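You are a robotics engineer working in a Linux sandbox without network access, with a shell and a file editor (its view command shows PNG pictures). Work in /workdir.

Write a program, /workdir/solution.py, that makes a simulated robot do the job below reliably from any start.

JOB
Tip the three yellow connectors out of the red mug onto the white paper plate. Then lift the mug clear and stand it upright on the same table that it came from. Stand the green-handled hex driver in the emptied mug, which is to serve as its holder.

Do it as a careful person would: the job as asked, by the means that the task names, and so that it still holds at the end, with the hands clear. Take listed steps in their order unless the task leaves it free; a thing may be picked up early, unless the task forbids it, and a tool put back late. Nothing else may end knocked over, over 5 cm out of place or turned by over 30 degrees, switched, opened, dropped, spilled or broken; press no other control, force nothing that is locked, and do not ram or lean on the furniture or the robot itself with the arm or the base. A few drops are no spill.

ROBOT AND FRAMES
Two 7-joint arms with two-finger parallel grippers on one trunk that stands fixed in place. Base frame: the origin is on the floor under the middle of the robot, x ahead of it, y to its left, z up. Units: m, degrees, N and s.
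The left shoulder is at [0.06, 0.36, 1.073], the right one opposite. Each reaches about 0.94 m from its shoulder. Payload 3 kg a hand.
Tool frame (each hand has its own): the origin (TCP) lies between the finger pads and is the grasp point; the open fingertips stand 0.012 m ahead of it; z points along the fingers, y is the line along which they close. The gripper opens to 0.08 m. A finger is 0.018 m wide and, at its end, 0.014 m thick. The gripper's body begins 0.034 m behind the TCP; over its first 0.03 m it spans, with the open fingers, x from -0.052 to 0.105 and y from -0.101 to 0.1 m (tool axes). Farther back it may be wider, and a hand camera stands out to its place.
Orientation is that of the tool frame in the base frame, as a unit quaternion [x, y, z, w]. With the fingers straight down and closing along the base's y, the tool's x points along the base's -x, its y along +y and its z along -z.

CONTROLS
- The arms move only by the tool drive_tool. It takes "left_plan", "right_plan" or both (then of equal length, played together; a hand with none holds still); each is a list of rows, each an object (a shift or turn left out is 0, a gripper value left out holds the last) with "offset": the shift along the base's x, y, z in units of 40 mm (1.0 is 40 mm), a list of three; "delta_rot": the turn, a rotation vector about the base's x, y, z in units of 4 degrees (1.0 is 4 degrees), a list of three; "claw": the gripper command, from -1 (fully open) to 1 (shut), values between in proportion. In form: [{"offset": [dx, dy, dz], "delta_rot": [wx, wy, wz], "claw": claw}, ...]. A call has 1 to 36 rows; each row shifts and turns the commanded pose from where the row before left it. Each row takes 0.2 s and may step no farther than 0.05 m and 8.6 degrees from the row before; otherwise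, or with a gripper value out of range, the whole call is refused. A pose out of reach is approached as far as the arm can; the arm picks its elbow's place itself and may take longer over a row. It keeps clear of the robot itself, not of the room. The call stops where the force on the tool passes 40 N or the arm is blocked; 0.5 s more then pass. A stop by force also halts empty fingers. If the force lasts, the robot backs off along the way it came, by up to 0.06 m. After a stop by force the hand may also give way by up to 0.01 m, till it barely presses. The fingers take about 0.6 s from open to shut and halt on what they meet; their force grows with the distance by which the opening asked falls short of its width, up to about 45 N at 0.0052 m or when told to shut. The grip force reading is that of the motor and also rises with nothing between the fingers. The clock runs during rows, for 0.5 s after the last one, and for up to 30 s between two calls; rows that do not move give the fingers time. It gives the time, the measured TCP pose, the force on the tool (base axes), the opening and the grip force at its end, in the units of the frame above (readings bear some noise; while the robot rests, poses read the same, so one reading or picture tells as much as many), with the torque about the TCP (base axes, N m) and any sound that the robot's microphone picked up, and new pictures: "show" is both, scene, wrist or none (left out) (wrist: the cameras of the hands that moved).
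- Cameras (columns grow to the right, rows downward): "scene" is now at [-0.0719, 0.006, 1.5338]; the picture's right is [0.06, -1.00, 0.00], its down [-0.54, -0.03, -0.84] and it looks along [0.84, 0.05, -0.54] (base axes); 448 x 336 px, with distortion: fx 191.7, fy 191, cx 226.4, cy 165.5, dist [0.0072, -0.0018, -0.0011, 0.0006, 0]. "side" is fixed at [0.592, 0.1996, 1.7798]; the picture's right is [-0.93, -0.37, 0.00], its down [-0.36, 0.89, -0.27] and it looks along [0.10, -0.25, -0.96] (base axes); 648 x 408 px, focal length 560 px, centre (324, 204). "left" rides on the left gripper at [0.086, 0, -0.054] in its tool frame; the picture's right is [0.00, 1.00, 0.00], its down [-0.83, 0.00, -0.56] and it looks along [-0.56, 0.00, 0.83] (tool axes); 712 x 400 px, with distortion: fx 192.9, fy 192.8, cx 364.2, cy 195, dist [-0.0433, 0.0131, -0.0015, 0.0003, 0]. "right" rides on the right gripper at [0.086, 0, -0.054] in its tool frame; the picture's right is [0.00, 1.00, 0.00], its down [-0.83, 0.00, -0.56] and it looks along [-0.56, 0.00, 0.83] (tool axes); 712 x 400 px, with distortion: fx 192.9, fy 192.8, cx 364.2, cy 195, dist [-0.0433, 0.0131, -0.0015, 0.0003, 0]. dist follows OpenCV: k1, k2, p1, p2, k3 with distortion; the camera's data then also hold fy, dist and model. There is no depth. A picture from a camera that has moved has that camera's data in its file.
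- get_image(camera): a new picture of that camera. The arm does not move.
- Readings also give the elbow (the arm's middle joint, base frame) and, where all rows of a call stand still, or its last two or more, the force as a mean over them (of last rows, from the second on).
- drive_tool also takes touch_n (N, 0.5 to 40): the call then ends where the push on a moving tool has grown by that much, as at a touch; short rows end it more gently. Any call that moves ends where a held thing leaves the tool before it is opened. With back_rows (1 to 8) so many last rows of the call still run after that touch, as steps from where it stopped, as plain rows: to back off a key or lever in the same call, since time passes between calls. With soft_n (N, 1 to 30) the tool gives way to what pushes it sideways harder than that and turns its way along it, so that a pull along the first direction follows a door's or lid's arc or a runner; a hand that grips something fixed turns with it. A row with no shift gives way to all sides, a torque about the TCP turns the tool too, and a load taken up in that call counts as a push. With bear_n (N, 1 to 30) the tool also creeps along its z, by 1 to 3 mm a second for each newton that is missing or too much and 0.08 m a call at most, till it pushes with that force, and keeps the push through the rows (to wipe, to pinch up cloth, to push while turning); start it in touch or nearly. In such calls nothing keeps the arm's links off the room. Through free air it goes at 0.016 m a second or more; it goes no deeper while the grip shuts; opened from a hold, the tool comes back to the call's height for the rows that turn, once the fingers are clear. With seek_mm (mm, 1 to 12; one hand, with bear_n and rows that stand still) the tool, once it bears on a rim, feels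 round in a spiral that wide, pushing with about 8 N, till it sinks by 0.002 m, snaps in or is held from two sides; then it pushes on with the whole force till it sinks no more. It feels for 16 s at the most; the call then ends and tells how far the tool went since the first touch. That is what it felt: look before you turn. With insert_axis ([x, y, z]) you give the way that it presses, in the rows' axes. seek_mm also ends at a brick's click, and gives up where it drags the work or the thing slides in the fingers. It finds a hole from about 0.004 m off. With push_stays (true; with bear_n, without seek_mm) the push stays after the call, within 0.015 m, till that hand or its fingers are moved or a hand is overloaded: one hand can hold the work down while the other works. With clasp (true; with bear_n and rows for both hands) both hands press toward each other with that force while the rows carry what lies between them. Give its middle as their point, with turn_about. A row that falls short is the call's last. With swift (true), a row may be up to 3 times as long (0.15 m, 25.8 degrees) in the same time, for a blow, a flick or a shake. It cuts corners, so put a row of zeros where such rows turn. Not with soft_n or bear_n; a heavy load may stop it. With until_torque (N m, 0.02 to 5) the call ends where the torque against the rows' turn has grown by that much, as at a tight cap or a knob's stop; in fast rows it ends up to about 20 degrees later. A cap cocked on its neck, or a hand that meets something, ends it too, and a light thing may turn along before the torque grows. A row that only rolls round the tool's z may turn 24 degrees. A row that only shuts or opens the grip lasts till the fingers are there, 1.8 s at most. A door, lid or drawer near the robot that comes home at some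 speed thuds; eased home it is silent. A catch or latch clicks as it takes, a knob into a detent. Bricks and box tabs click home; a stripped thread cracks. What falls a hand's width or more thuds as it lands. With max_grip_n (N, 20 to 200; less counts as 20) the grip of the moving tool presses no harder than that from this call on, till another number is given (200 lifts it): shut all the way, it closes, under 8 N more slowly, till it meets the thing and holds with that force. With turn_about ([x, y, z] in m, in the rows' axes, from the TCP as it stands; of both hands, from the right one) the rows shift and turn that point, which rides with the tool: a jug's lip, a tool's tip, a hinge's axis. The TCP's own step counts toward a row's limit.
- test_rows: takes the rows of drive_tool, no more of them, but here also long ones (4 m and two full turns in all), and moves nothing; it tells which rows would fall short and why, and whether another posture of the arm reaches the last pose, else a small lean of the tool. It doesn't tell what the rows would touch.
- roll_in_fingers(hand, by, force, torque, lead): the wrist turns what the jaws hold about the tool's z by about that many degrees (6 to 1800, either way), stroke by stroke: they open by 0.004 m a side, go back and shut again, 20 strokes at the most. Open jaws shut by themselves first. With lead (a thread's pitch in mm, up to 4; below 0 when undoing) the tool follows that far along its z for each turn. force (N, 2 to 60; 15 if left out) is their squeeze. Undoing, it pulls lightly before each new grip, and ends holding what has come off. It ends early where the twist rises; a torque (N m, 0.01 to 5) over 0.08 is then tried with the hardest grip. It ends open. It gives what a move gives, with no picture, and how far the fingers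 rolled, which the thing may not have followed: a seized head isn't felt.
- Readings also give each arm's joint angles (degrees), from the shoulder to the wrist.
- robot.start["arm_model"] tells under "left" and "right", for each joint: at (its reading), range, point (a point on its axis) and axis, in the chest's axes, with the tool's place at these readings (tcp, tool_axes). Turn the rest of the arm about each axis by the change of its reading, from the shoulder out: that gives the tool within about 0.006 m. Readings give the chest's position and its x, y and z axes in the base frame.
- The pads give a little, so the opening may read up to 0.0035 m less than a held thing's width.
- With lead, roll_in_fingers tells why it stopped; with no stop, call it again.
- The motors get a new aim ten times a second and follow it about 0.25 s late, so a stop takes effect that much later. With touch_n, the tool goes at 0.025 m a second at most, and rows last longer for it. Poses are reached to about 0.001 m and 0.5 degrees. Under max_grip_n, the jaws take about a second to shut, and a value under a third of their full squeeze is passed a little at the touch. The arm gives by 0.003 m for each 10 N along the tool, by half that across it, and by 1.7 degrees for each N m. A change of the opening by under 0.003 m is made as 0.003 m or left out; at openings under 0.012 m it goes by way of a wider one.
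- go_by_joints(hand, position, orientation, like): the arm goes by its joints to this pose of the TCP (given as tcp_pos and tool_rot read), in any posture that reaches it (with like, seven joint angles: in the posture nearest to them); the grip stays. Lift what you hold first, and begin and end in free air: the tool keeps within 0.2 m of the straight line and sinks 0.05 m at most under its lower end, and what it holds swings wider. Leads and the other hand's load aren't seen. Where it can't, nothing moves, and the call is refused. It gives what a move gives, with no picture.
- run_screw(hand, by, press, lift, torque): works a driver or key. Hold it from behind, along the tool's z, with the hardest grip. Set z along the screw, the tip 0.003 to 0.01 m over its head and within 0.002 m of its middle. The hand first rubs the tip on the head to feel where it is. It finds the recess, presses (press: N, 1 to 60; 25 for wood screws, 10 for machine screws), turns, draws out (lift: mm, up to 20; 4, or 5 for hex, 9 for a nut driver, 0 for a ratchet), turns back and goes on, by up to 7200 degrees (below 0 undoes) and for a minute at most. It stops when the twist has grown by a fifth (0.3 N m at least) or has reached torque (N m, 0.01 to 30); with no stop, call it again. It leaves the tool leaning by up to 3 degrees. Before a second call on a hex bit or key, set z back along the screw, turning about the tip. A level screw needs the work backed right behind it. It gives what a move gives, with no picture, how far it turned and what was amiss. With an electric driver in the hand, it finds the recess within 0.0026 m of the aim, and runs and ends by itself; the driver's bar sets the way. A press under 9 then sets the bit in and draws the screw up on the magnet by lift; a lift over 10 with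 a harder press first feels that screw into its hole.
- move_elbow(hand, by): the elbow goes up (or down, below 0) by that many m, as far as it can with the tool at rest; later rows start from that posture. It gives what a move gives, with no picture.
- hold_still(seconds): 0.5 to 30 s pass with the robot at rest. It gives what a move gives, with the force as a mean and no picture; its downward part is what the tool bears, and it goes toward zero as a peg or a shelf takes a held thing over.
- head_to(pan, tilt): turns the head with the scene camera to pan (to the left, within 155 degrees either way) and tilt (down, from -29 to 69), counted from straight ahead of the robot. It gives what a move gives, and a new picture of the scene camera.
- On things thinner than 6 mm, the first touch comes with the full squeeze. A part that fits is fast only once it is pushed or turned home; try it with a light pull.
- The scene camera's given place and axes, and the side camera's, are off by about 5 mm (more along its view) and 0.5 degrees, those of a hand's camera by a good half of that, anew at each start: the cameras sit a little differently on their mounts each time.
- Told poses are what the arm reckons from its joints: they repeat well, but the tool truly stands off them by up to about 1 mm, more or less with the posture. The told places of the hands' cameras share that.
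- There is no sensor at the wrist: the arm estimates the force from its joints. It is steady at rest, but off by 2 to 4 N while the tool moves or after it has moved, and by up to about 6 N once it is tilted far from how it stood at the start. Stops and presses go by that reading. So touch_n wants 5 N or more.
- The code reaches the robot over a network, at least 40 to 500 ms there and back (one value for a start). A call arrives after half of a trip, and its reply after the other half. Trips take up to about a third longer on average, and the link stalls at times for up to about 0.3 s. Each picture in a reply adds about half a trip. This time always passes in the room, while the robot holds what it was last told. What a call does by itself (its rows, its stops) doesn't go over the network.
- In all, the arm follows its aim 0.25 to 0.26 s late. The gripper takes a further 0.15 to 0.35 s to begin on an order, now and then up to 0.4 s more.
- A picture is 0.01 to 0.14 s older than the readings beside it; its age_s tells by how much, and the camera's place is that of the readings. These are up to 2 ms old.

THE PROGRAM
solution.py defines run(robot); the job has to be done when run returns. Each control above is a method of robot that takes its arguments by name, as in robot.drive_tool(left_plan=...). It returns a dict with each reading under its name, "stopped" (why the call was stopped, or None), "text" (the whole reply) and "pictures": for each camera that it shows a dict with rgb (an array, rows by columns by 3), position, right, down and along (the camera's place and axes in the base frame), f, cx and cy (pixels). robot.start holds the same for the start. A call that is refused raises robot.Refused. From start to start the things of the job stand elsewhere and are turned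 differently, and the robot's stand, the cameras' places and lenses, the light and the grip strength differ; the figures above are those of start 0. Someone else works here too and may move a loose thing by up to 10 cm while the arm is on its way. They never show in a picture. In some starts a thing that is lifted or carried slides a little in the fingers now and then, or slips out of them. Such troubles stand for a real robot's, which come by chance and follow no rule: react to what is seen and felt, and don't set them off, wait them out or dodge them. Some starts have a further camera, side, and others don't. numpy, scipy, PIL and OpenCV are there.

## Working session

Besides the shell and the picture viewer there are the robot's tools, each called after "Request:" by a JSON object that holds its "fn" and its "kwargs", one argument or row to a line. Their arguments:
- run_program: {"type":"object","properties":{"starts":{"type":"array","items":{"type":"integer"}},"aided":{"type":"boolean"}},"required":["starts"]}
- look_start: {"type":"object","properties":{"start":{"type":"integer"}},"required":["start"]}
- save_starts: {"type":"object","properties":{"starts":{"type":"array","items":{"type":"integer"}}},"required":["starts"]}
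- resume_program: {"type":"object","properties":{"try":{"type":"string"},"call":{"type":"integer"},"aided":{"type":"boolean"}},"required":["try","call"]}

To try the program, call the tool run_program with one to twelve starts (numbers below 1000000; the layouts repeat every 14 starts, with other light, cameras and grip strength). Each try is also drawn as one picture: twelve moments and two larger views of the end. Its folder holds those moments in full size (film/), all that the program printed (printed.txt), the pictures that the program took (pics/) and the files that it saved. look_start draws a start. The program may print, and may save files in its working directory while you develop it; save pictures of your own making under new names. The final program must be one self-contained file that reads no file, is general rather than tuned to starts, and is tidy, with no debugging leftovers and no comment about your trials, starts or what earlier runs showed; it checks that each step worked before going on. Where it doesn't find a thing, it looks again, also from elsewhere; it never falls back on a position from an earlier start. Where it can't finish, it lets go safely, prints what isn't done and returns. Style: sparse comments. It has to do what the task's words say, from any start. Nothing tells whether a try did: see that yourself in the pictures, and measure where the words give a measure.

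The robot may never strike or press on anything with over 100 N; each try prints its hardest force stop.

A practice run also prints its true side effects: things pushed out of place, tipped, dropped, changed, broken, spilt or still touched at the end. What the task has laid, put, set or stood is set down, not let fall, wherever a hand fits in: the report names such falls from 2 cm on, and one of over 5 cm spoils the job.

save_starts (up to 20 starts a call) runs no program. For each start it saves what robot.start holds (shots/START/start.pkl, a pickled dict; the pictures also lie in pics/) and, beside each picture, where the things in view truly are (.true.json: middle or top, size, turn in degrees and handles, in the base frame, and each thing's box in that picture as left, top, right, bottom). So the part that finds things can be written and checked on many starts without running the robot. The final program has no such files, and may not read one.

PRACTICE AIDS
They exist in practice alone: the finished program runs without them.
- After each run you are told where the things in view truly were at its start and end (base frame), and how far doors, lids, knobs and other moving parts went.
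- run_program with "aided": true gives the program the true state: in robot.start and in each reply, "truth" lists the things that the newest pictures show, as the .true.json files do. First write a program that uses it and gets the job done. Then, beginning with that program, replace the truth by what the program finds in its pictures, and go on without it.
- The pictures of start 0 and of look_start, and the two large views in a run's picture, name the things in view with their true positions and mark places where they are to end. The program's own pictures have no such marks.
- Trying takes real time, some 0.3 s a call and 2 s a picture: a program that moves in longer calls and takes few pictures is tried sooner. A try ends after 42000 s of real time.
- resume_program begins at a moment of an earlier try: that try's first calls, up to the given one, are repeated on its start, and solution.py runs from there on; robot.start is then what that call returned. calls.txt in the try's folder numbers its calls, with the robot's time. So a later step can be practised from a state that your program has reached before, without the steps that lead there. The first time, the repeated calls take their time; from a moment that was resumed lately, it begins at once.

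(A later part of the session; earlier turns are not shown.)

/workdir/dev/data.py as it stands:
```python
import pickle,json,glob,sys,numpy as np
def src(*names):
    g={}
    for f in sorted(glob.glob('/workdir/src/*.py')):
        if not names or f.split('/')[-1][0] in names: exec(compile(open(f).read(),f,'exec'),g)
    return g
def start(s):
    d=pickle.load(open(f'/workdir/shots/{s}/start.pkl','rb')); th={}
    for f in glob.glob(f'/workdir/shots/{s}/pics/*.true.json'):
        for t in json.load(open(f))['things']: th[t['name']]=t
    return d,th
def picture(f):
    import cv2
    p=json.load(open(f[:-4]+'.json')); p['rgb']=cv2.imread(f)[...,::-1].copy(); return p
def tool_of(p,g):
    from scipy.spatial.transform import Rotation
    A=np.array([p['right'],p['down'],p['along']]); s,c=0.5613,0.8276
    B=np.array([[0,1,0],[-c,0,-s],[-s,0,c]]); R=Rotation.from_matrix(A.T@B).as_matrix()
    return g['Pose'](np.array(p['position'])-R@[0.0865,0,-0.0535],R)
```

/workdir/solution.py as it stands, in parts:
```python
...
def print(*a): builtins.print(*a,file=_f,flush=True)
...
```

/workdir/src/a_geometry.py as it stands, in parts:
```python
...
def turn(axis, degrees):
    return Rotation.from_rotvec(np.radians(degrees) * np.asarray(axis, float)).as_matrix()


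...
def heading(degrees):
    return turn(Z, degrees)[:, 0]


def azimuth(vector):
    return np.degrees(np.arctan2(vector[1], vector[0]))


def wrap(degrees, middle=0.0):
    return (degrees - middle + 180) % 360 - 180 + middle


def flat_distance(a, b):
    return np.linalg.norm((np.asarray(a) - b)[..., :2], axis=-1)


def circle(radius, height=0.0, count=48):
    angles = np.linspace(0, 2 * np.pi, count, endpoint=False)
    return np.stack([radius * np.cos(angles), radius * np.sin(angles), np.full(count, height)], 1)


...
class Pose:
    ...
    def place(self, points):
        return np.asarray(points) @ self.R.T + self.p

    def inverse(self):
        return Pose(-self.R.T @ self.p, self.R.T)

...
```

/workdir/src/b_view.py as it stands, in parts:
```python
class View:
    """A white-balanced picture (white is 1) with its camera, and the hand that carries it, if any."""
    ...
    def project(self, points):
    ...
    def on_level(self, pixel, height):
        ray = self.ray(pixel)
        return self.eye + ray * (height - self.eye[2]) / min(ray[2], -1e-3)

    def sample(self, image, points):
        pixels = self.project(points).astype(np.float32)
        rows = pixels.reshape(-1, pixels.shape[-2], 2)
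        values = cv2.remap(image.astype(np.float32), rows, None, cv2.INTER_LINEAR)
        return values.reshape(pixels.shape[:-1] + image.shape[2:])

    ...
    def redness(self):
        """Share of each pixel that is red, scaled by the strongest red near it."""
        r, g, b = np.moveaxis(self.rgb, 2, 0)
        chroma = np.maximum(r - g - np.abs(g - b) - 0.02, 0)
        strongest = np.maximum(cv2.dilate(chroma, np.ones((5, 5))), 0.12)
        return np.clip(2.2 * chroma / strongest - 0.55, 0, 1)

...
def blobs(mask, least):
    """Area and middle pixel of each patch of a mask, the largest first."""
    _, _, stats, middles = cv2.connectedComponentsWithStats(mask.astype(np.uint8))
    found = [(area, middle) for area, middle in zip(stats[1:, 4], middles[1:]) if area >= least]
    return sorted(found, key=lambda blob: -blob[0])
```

View /workdir/view/a.png

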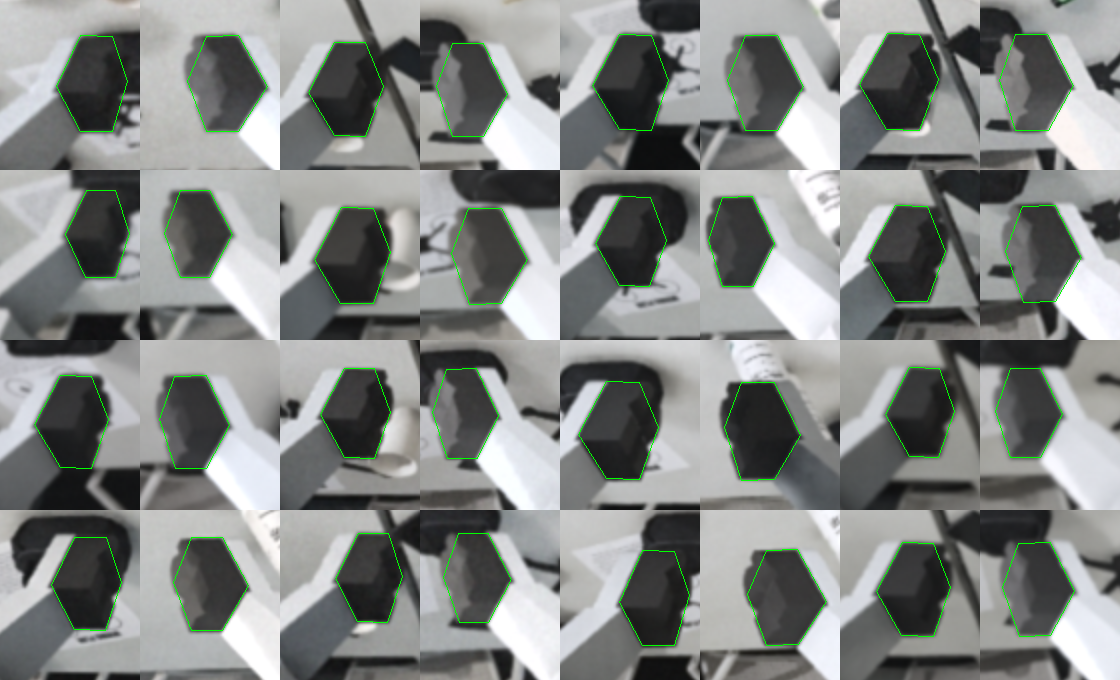

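```bash
cd /workdir; cat > src/c_find.py <<'E'


def mount_error(view):
    """How far a hand's camera sits off its told place, from the outline of the open finger pads."""
    outline = np.array([(0.0106, 0.0479, 0.0086), (0.0106, 0.04, 0.0086), (-0.0078, 0.04, 0.0086),
                        (-0.0078, 0.04, -0.005), (-0.0078, 0.0479, -0.005), (0.0106, 0.0479, -0.005)])
    pads = np.array([outline, outline * [1, -1, 1]])

    def cost(millimetres, gap):
        corners = view.project(view.tool.place(pads - millimetres / 1000))
        edges = np.roll(corners, -1, 1) - corners
        out = edges[..., ::-1] * [1, -1] / np.linalg.norm(edges, axis=2, keepdims=True)
        out *= np.sign(((corners - corners.mean(1, keepdims=True)) * out).sum(2, keepdims=True))
        points = corners[:, :, None] + np.linspace(0.15, 0.85, 8)[:, None] * edges[:, :, None]
        outer, inner = (cv2.remap(view.grey, (points + step * out[:, :, None]).reshape(12, 8, 2).astype(np.float32),
                                  None, cv2.INTER_LINEAR) for step in (gap, -gap))
        return -((outer - inner) / (outer + inner + 0.1)).mean(1) @ np.tile([1, 0.3, 0.3, 1, 1, 1], 2)

    rough = min(box([(-8, 8)] * 3, 2.1), key=lambda shift: cost(shift, 2.5))
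    fit = minimize(cost, rough, args=(1.5,), method="Nelder-Mead",
                   options={"initial_simplex": rough + np.eye(4, 3), "xatol": 0.05, "fatol": 1e-3})
    return fit.x / 1000 if fit.fun < -1.5 else np.zeros(3)


def handle_rings():
    along = np.gradient(HANDLE, axis=0)
    across = along[:, ::-1] * [1, -1] / np.linalg.norm(along, axis=1, keepdims=True)
    section = circle(1, count=10)
    flat = HANDLE[:, None] + 0.0042 * section[None, :, :1] * across[:, None]
    return np.stack([flat[..., 0], np.tile(0.0072 * section[:, 1], (len(HANDLE), 1)), flat[..., 1]], -1)


MUG_BODY = np.vstack([circle(MUG_R - 0.006), circle(MUG_R - 0.001, 0.006), circle(MUG_R, MUG_H)])
MUG_MOUTH = circle(MOUTH_R, MUG_H)
MUG_HANDLE = handle_rings()
MUG_POINTS = np.vstack([MUG_BODY, MUG_HANDLE.reshape(-1, 3)])


def draw_mug(view, mug, corner, shape):
    """The red parts of a mug at this pose, as they would show in a window of the picture."""
    canvas = np.zeros((shape[0] * 3, shape[1] * 3), np.uint8)

    def pixels(points):
        return ((view.project(mug.place(points)) - corner + 0.5) * 3 - 0.5).round().astype(np.int32)

    rings = pixels(MUG_HANDLE)
    for part in [pixels(MUG_BODY)] + [np.vstack(pair) for pair in zip(rings, rings[1:])]:
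        cv2.fillConvexPoly(canvas, cv2.convexHull(part), 255)
    if mug.inverse().place(view.eye)[2] > MUG_H:
        cv2.fillConvexPoly(canvas, cv2.convexHull(pixels(MUG_MOUTH)), 0)
    return cv2.resize(canvas, shape[::-1], interpolation=cv2.INTER_AREA).astype(np.float32) / 255


def fit_mug(views, pose_of, count, stiffness=0.0):
    """Fit pose_of(count numbers, in mm or degrees) to the red in the views; also gives the overlap, 0 to 1."""
    windows = []
    for view in views:
        pixels = view.project(pose_of(np.zeros(count)).place(MUG_POINTS))
        low = np.maximum(pixels.min(0) - 25, 0).astype(int)
        high = np.minimum(pixels.max(0) + 25, view.grey.shape[::-1]).astype(int)
        if (high - low).min() > 30:
            crop = np.s_[low[1]:high[1], low[0]:high[0]]
            windows.append((view, low, view.redness()[crop] * view.open[crop], view.open[crop]))
    numbers = np.zeros(count)
    if not windows:
        return pose_of(numbers), 0.0

    def pairs(values):
        return [(draw_mug(view, pose_of(values), low, red.shape) * free, red) for view, low, red, free in windows]

    def misfit(values, blur):
        parts = [cv2.GaussianBlur(drawn - red, (0, 0), blur)[::2, ::2].ravel() for drawn, red in pairs(values)]
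        return np.concatenate(parts + [stiffness * values])

    for blur in (5.0, 2.5, 1.2):
        def slopes(values, blur):
            return np.stack([misfit(values + step, blur) - misfit(values - step, blur)
                             for step in 0.5 * np.eye(count)], 1)

        numbers = least_squares(misfit, numbers, slopes, args=(blur,), x_scale=5.0, ftol=2e-3, max_nfev=10).x
    both = pairs(numbers)
    union = sum(np.maximum(*pair).sum() for pair in both)
    return pose_of(numbers), sum(np.minimum(*pair).sum() for pair in both) / max(union, 1)


def fit_standing_mug(views, guess, free_height=False):
    def pose_of(v):
        return Pose(guess.p + np.array([v[0], v[1], v[3] if free_height else 0]) / 1000, turn(Z, 1.5 * v[2]) @ guess.R)

    return fit_mug(views, pose_of, 4 if free_height else 3)


def fit_held_mug(view, guess):
    """A mug between the pads shifts and turns mainly in their plane."""
    def pose_of(v):
        slide = Pose(np.array([v[0], 0.3 * v[1], v[2]]) / 1000,
                     Rotation.from_rotvec([0.3 * v[3], v[4], 0.3 * v[5]], degrees=True).as_matrix())
        return view.tool @ slide @ guess

    mug, overlap = fit_mug([view], pose_of, 6, stiffness=0.05)
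    return view.tool.inverse() @ mug, overlap


def locate_red(views):
    """The place where the lines of sight to mug-sized red patches meet."""
    sights = [(view, view.ray(pixel), area) for view in views for area, pixel in blobs(view.red(), 25)[:3]]
    best, most = None, 0.0
    for (a, ray_a, _), (b, ray_b, _) in itertools.combinations(sights, 2):
        if a is b or abs(ray_a @ ray_b) > 0.98:
            continue
        reach = np.linalg.lstsq(np.stack([ray_a, -ray_b], 1), b.eye - a.eye, rcond=None)[0]
        point = (a.eye + reach[0] * ray_a + b.eye + reach[1] * ray_b) / 2
        areas = [area * ((point - view.eye) @ view.axes[2] / view.focal[0]) ** 2 for view, ray, area in sights
                 if np.linalg.norm(np.cross(point - view.eye, ray)) < 0.025]
        if reach.min() > 0.1 and len(areas) > 1 and sum(np.minimum(areas, 0.005)) > max(most, 0.002):
            best, most = point, sum(np.minimum(areas, 0.005))
    return best


def search_mug(views, foot, free_height=False):
    """Fit a standing mug near foot with its handle tried all round."""
    mug, _ = max((fit_standing_mug(views, Pose(foot, turn(Z, yaw)), free_height) for yaw in range(0, 360, 60)),
                 key=lambda fit: fit[1])
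    return fit_standing_mug(views, mug, free_height)


def level_grid(middle, half, step):
    ticks = np.arange(-half, half + step / 2, step)
    return middle + ticks[None, :, None] * X + ticks[:, None, None] * Y


def find_plate(views, table, near, within):
    """The middle of the plate, from its round rim and well, and how clearly they show (0 to 1)."""
    step, total, seen = 0.002, 0.0, 0.0
    for radius, height, weight in ((PLATE_R, PLATE_H, 1.0), (0.077, 0.013, 0.4), (WELL_R, 0.004, 0.4)):
        grid = level_grid(np.append(near[:2], table + height), within + PLATE_R + 0.01, step)
        spokes = level_grid(np.zeros(3), radius + 3 * step - radius % step, step)
        ring = np.exp(-((np.linalg.norm(spokes, axis=2) - radius) / 0.002) ** 2)
        ring *= weight / ring.sum()
        twice = 2 * np.arctan2(spokes[..., 1], spokes[..., 0])
        for view in views:
            grey = cv2.GaussianBlur(view.sample(view.grey, grid), (0, 0), 0.8)
            usable = cv2.erode((view.sample(view.open, grid) > 0.99).astype(np.float32), np.ones((5, 5)))
            gx, gy = cv2.Sobel(grey, -1, 1, 0) / 8, cv2.Sobel(grey, -1, 0, 1) / 8
            scale = usable / (gx * gx + gy * gy + 0.012 ** 2)
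            total = total + cv2.filter2D((gx * gx - gy * gy) * scale, -1, ring * np.cos(twice))
            total = total + cv2.filter2D(2 * gx * gy * scale, -1, ring * np.sin(twice))
            seen = seen + cv2.filter2D(usable, -1, ring)
    score = total / np.maximum(seen, 1.3) * (flat_distance(grid, near) <= within)
    best = np.unravel_index(score.argmax(), score.shape)
    return np.append(grid[best][:2], table), score[best]


def green_bar(view, plane, half):
    """The driver's grip in the xy plane of a pose: its two ends, its width and how much of it shows green."""
    step = 0.001
    grid = level_grid(np.zeros(3), half, step)
    green = (view.sample(view.green(), plane.place(grid)) > 0.5).astype(np.uint8)
    count, labels = cv2.connectedComponents(cv2.dilate(green, np.ones((29, 29))))
    if count < 2:
        return None
    points = grid[(labels == np.bincount(labels[green > 0]).argmax()) & (green > 0)]
    if len(points) < 250:
        return None
    middle, size, angle = cv2.minAreaRect((points[:, :2] * 1000).astype(np.float32))
    along = plane.R @ heading(angle if size[0] > size[1] else angle + 90)
    middle = plane.place(np.append(middle, 0) / 1000)
    sight = view.eye - middle
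    overhang = GRIP_R * abs(sight @ along) / abs(sight @ plane.R[:, 2])
    return middle, along, max(size) / 1000 - overhang, min(size) / 1000


def find_driver(view, table):
    """The lying driver's pose: origin in the middle of its green grip, x toward its tip."""
    for _, pixel in blobs(view.green(), 12)[:4]:
        bar = green_bar(view, Pose(view.on_level(pixel, table + GRIP_R)), 0.11)
        if bar is None:
            continue
        middle, along, length, width = bar
        if abs(length - GRIP_LENGTH) > 0.018 or width > 0.045:
            continue
        ends = [Pose(middle, turn(Z, azimuth(way))) for way in (along, -along)]
        return max(ends, key=lambda driver: tip_evidence(view, driver))
    return None


def tip_evidence(view, driver):
    """Grows where a dark cap lies behind the grip and a thin brass shaft ahead of it."""
    half = GRIP_LENGTH / 2
    cap = view.sample(view.grey, driver.place(box([(-half - 0.009, -half - 0.004), (-0.004, 0.004), (0, 0.002)], 0.002)))
    lanes = np.arange(-0.012, 0.0121, 0.001)[:, None, None] * Y + np.linspace(half + 0.015, half + 0.07, 20)[:, None] * X
    colours = view.sample(view.rgb, driver.place(lanes))
    brass = (colours[..., 0] - colours[..., 2]).mean(1)
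    return 4 * (brass[7:-7].max() - np.median(brass)) - np.median(cap)
E
cat > dev/t1.py <<'E'
from data import *
import time
globals().update(src('a','b','c'))
for s in range(int(sys.argv[1]),int(sys.argv[2])):
    d,th=start(s); t0=time.time(); V={}
    for h in('left','right'):
        T=Pose(d[h+'_tcp_pos'],Rotation.from_quat(d[h+'_tool_rot']).as_matrix())
        e=mount_error(View(d['pictures'][h],T)); V[h]=View(d['pictures'][h],T,0.08,e)
    hv=list(V.values()); sc=View(d['pictures']['scene'])
    r=locate_red(hv+[sc])
    m,ov=search_mug(hv,r-0.05*Z,True)
    tm=np.array(th['mug']['centre'])+[0.019,0,-0.047]
    t1=time.time()
    p,q=find_plate(hv,m.p[2],m.p,0.5)
    t2=time.time()
    out=f"{s} red {((r-tm)*1000).round()} mug {((m.p-tm)*1000).round(1)} {azimuth(m.R[:,0]):.0f} ov {ov:.2f} plate {((p-th['paper plate']['centre'])[:2]*1000).round()} {q:.2f}"
    td=th['hex driver']; tg=np.array(td['centre'])-0.0335*heading(td['yaw'])
    for v in hv:
        dr=find_driver(v,m.p[2])
        out+=' drv '+('none' if dr is None else f"{((dr.p-tg)[:2]*1000).round()} {wrap(azimuth(dr.R[:,0])-td['yaw']):.0f}")
    print(out,'t %.1f %.1f %.1f'%(t1-t0,t2-t1,time.time()-t2))
E
cd dev; python3 t1.py 0 34
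```

```text
0 red [-13.  -0.  27.] mug [-0.2 -0.9 -1.6] -1 ov 0.86 plate [-3.  1.] 0.65 drv [ 1. -1.] -0 drv [-4. -0.] -1 t 1.1 0.6 0.0
1 red [-16.   1.  22.] mug [-2.1 -0.6 -0.3] -1 ov 0.86 plate [-2.  1.] 0.62 drv [-1. -2.] -0 drv [-4. -0.] 2 t 1.1 0.6 0.0
2 red [-17.   1.  27.] mug [-0.3 -2.6 -0.8] -1 ov 0.85 plate [-1. -2.] 0.71 drv none drv [-1. -3.] -1 t 1.2 0.6 0.0
3 red [-12.  -3.  22.] mug [ 1.1 -2.6 -3.1] 0 ov 0.87 plate [ 2. -2.] 0.73 drv [ 6. -2.] 2 drv [-2. -3.] 2 t 1.3 0.6 0.0
4 red [-10.   2.  27.] mug [-4.5 -2.2  0.8] 1 ov 0.85 plate [-7. -0.] 0.67 drv [-0. -4.] -1 drv [-0. -2.] -1 t 1.3 0.6 0.0
5 red [-14.  -2.  31.] mug [-0.6 -2.3  1.3] -1 ov 0.85 plate [-3.  1.] 0.61 drv [ 3. -3.] -1 drv none t 1.2 0.6 0.0
6 red [-14.  -0.  24.] mug [-0.5 -0.4 -3.2] -0 ov 0.86 plate [-3.  2.] 0.65 drv [2. 2.] -2 drv [2. 1.] -1 t 1.2 0.6 0.0
7 red [-10.  -5.  20.] mug [-2.  -0.6  0.8] -0 ov 0.86 plate [-3.  2.] 0.68 drv [-4. -0.] 0 drv [0. 3.] 1 t 1.2 0.6 0.0
8 red [-39. -11.  50.] mug [-0.2 -0.5 -1.3] 1 ov 0.82 plate [-1.  3.] 0.65 drv [-4.  0.] 1 drv none t 1.4 0.6 0.0
9 red [-16.   2.  26.] mug [-1.  -0.3 -0.3] -0 ov 0.86 plate [-2.  2.] 0.67 drv [1. 3.] 1 drv [1. 4.] 1 t 1.1 0.6 0.0
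10 red [-11.   1.  29.] mug [-1.1  0.2 -2.3] -1 ov 0.90 plate [-2.  1.] 0.65 drv [4. 3.] 1 drv none t 1.2 0.6 0.0
11 red [-11.  -1.  22.] mug [ 1.  -2.3 -0.4] 1 ov 0.83 plate [-1.  1.] 0.58 drv [ 1. -1.] 1 drv [-3. -4.] 1 t 1.2 0.6 0.0
12 red [-24.   1.  30.] mug [-1.6 -0.7  1.8] 1 ov 0.85 plate [-1.  1.] 0.70 drv [-1. -0.] -0 drv [2. 5.] 0 t 1.3 0.6 0.0
13 red [-20.   2.  30.] mug [-1.5 -0.9  1.6] 1 ov 0.84 plate [-2.  2.] 0.70 drv [ 0. -0.] 1 drv [2. 3.] 0 t 1.2 0.6 0.0
14 red [-10.  -4.  29.] mug [-0.4 -2.3 -0.4] 0 ov 0.83 plate [-1. -0.] 0.62 drv [-0. -6.] 1 drv [ 1. -3.] -0 t 1.2 0.6 0.0
15 red [-17.   3.  29.] mug [-1.  -1.   0.3] 0 ov 0.84 plate [-3.  1.] 0.71 drv [-3. -1.] -1 drv [ 1. -1.] 0 t 1.2 0.6 0.0
16 red [-12.  -9.   6.] mug [-0.6 -1.2  0.6] 0 ov 0.84 plate [-2.  2.] 0.67 drv [ 1. -3.] 1 drv [-3. -3.] 0 t 1.2 0.6 0.0
17 red [-11.  -1.  16.] mug [ 0.7 -1.7 -5.1] -0 ov 0.87 plate [-0. -1.] 0.67 drv [ 9. -4.] 2 drv [0. 0.] 4 t 1.2 0.6 0.0
18 red [-12.   0.  36.] mug [-1.8 -0.9 -2.8] 1 ov 0.85 plate [-2.  1.] 0.71 drv [3. 0.] -1 drv [ 2. -1.] -2 t 1.2 0.6 0.0
19 red [-16.  -0.  17.] mug [-0.2 -1.5 -1.7] 0 ov 0.78 plate [-0. -1.] 0.74 drv [ 5. -0.] -0 drv [ 0. -2.] -0 t 1.2 0.6 0.0
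20 red [-4.  4. 21.] mug [ 0.5 -0.8 -0.9] 1 ov 0.85 plate [-2.  1.] 0.58 drv [ 0. -1.] -0 drv [2. 4.] -1 t 1.3 0.6 0.0
21 red [-21.   1.  19.] mug [-1.6 -0.9 -1.8] 0 ov 0.83 plate [-1.  0.] 0.71 drv [-2.  1.] 1 drv [-2.  1.] 1 t 1.2 0.6 0.0
22 red [-21.   2.  27.] mug [-2.  -0.2 -0.4] 0 ov 0.86 plate [-3.  3.] 0.72 drv [-0. -2.] 1 drv none t 1.2 0.6 0.0
23 red [-16.  -0.  23.] mug [-1.4 -0.5  1.5] 1 ov 0.84 plate [-2.  1.] 0.69 drv [1. 0.] -0 drv [-3.  0.] 0 t 1.2 0.6 0.0
24 red [-8. -2. 17.] mug [ 1.4 -1.3 -2.8] -0 ov 0.85 plate [ 0. -0.] 0.59 drv [4. 1.] -0 drv [ 5. -1.] 1 t 1.1 0.6 0.0
25 red [-13.  -1.  26.] mug [-0.5 -2.9 -1.2] 1 ov 0.83 plate [-0. -2.] 0.62 drv [ 1. -1.] 2 drv [-6. -5.] 1 t 1.3 0.6 0.0
26 red [-18.  -0.  26.] mug [-1.1 -2.8  0.7] 0 ov 0.84 plate [-2. -1.] 0.73 drv [-1. -2.] -0 drv [ 4. -1.] -0 t 1.4 0.6 0.0
27 red [-22.  -3.  26.] mug [-0.2 -0.   0.8] 0 ov 0.85 plate [-1.  3.] 0.71 drv [0. 2.] 0 drv [8. 4.] 180 t 1.4 0.6 0.0
28 red [-14.   2.  31.] mug [ 0.2 -0.1  0.6] -1 ov 0.85 plate [-3.  2.] 0.70 drv [-1. -3.] 2 drv [1. 3.] -2 t 1.2 0.6 0.0
29 red [-17.  -2.  35.] mug [-2.5 -0.9  3.4] 1 ov 0.84 plate [-3.  3.] 0.72 drv [-6. -2.] 0 drv [-5.  1.] 3 t 1.3 0.6 0.0
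30 red [-13.  -0.  19.] mug [ 0.3 -1.3 -2.4] 0 ov 0.86 plate [-1. -0.] 0.69 drv [7. 6.] -166 drv [ 1. -1.] -0 t 1.3 0.6 0.0
31 red [-15.  -0.  21.] mug [-1.9 -2.2 -1.4] -1 ov 0.85 plate [-1.  1.] 0.72 drv [ 2. -4.] 2 drv [-7. -1.] -0 t 1.3 0.6 0.0
32 red [-7. -4. 27.] mug [-2.3  0.6  1.3] -1 ov 0.88 plate [-4.  5.] 0.61 drv [ 2. -1.] -0 drv [-1.  4.] -2 t 1.3 0.6 0.0
33 red [-15.   1.  24.] mug [ 0.3 -0.1  0.1] 0 ov 0.81 plate [0. 3.] 0.71 drv [ 3. -1.] -0 drv none t 1.3 0.6 0.0
```

```bash
cd /workdir; ls; ls src dev runs | head -100; cat src/a_geometry.py src/b_view.py
```

```text
dev
pics
runs
shots
solution.py
src
start0
view
dev:
E.pkl
base.py
cam.py
data.py
e1.py
e2.py
e3.py
e4.py
f1.py
f2.py
k1.py
kin.py
m1.py
m2.py
mont.py
sheet.py
t1.py
truth.py

runs:
002_start0
003_start0
004_start0
005_start0
005_start1
005_start4
005_start5
005_start7
005_start8
006_start10
006_start11
006_start12
006_start13
006_start14
006_start15
006_start16
006_start17
006_start2
006_start3
006_start6
006_start9

src:
a_geometry.py
b_view.py
c_find.py
"""Tip the connectors from the mug onto the plate, stand the mug down, stand the hex driver in it."""
import itertools

import cv2
import numpy as np
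from scipy.optimize import least_squares, minimize
from scipy.spatial.transform import Rotation

X, Y, Z = np.eye(3)
DOWN = np.diag([-1.0, 1.0, -1.0])

# Mug frame: origin under the middle of its foot, z toward the mouth, handle toward -x.
MUG_R, MUG_H, MUG_FLOOR, MOUTH_R = 0.039, 0.095, 0.007, 0.0365
HANDLE = np.array([(-0.040, 0.072), (-0.046, 0.077), (-0.054, 0.079), (-0.065, 0.075), (-0.0715, 0.065),
                   (-0.073, 0.055), (-0.070, 0.042), (-0.061, 0.026), (-0.051, 0.019), (-0.039, 0.015)])
PLATE_R, PLATE_H, WELL_R = 0.11, 0.018, 0.065
GRIP_R, GRIP_LENGTH, CAP_LENGTH, SHAFT_LENGTH = 0.0085, 0.085, 0.010, 0.077

# Tool frame.
CAMERA = np.array([0.086, 0.0, -0.054])
FINGERTIP = 0.0125
BODY = [((-0.027, 0.027), (-0.105, 0.105), (-0.11, -0.034)),
        ((0.075, 0.115), (-0.02, 0.02), (-0.08, -0.045)),
        ((-0.05, 0.05), (-0.05, 0.05), (-0.25, -0.11))]


def turn(axis, degrees):
    return Rotation.from_rotvec(np.radians(degrees) * np.asarray(axis, float)).as_matrix()


def unit(vector):
    return vector / np.linalg.norm(vector)


def heading(degrees):
    return turn(Z, degrees)[:, 0]


def azimuth(vector):
    return np.degrees(np.arctan2(vector[1], vector[0]))


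def wrap(degrees, middle=0.0):
    return (degrees - middle + 180) % 360 - 180 + middle


def flat_distance(a, b):
    return np.linalg.norm((np.asarray(a) - b)[..., :2], axis=-1)


def circle(radius, height=0.0, count=48):
    angles = np.linspace(0, 2 * np.pi, count, endpoint=False)
    return np.stack([radius * np.cos(angles), radius * np.sin(angles), np.full(count, height)], 1)


def box(spans, spacing=1.0):
    ticks = [np.linspace(low, high, int(abs(high - low) / spacing) + 2) for low, high in spans]
    return np.array(list(itertools.product(*ticks)))


class Pose:
    def __init__(self, position, rotation=np.eye(3)):
        self.p, self.R = np.array(position, float), rotation

    def __matmul__(self, other):
        return Pose(self.place(other.p), self.R @ other.R)

    def __add__(self, shift):
        return Pose(self.p + shift, self.R)

    def place(self, points):
        return np.asarray(points) @ self.R.T + self.p

    def inverse(self):
        return Pose(-self.R.T @ self.p, self.R.T)

    def backed(self, distance):
        return self + -distance * self.R[:, 2]

    def tilt(self):
        return np.degrees(np.arccos(np.clip(self.R[2, 2], -1, 1)))


class View:
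    """A white-balanced picture (white is 1) with its camera, and the hand that carries it, if any."""

    def __init__(self, picture, tool=None, opening=0.08, mount_error=np.zeros(3)):
        rgb = cv2.GaussianBlur(picture["rgb"].astype(np.float32), (0, 0), 0.6)
        pale = rgb[(np.ptp(rgb, axis=2) < 0.3 * rgb.max(2)) & (rgb.max(2) < 250)]
        level = pale.mean(1)
        self.rgb = rgb / np.median(pale[level > 0.6 * np.percentile(level, 97)], axis=0)
        self.grey = self.rgb.mean(2)
        self.axes = np.array([picture["right"], picture["down"], picture["along"]], float)
        self.focal = np.array([picture["f"], picture.get("fy", picture["f"])])
        self.centre = np.array([picture["cx"], picture["cy"]])
        self.lens = np.array(picture.get("dist", np.zeros(5)), float)
        self.eye = np.array(picture["position"], float)
        self.tool = tool
        self.open = np.ones(self.grey.shape, np.float32)
        if tool is not None:
            self.eye += tool.R @ mount_error
            self.hide_hand(opening)

    def hide_hand(self, opening):
        parts = [box(BODY[0], 0.02) * [0.8, 1, 1]]
        for side in (-1, 1):
            inner = side * opening / 2
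            parts.append(box([(-0.01, 0.01), (inner, inner + side * 0.015), (-0.007, 0.013)]))
            parts.append(box([(-0.011, 0.011), (inner + side * 0.008, inner + side * 0.026), (-0.036, -0.005)]))
        for part in parts:
            pixels = self.project(self.tool.place(part))
            pixels = pixels[np.abs(pixels).max(1) < 2000]
            cv2.fillConvexPoly(self.open, cv2.convexHull(pixels.round().astype(np.int32)), 0)

    def project(self, points):
        local = (np.asarray(points) - self.eye) @ self.axes.T
        depth = np.maximum(local[..., 2], 1e-4)
        x, y = local[..., 0] / depth, local[..., 1] / depth
        k1, k2, p1, p2, k3 = self.lens
        r2 = np.minimum(x * x + y * y, 5.0)
        gain = 1 + r2 * (k1 + r2 * (k2 + r2 * k3))
        xy = np.clip(x * y, -2.5, 2.5)
        bent = np.stack([x * gain + 2 * p1 * xy + p2 * (r2 + 2 * np.minimum(x * x, 5.0)),
                         y * gain + 2 * p2 * xy + p1 * (r2 + 2 * np.minimum(y * y, 5.0))], -1)
        return np.clip(bent * self.focal + self.centre, -3000, 3000)

    def ray(self, pixel):
        raw = ((np.asarray(pixel, float) - self.centre) / self.focal).reshape(1, 1, 2)
        return unit(np.append(cv2.undistortPoints(raw, np.eye(3), self.lens), 1) @ self.axes)

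    def on_level(self, pixel, height):
        ray = self.ray(pixel)
        return self.eye + ray * (height - self.eye[2]) / min(ray[2], -1e-3)

    def sample(self, image, points):
        pixels = self.project(points).astype(np.float32)
        rows = pixels.reshape(-1, pixels.shape[-2], 2)
        values = cv2.remap(image.astype(np.float32), rows, None, cv2.INTER_LINEAR)
        return values.reshape(pixels.shape[:-1] + image.shape[2:])

    def red(self):
        r, g, b = np.moveaxis(self.rgb, 2, 0)
        return (r > 1.7 * np.maximum(g, b)) & (r - np.maximum(g, b) > 0.12)

    def redness(self):
        """Share of each pixel that is red, scaled by the strongest red near it."""
        r, g, b = np.moveaxis(self.rgb, 2, 0)
        chroma = np.maximum(r - g - np.abs(g - b) - 0.02, 0)
        strongest = np.maximum(cv2.dilate(chroma, np.ones((5, 5))), 0.12)
        return np.clip(2.2 * chroma / strongest - 0.55, 0, 1)

    def green(self):
        r, g, b = np.moveaxis(self.rgb, 2, 0)
        return (g - np.maximum(r, b) > 0.025 + 0.13 * g) & (self.open > 0)

    def yellow(self):
        r, g, b = np.moveaxis(self.rgb, 2, 0)
        return (g - b > 0.025 + 0.38 * g) & (g > 0.58 * r) & (g < 1.02 * r) & (self.open > 0)


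def blobs(mask, least):
    """Area and middle pixel of each patch of a mask, the largest first."""
    _, _, stats, middles = cv2.connectedComponentsWithStats(mask.astype(np.uint8))
    found = [(area, middle) for area, middle in zip(stats[1:, 4], middles[1:]) if area >= least]
    return sorted(found, key=lambda blob: -blob[0])
```

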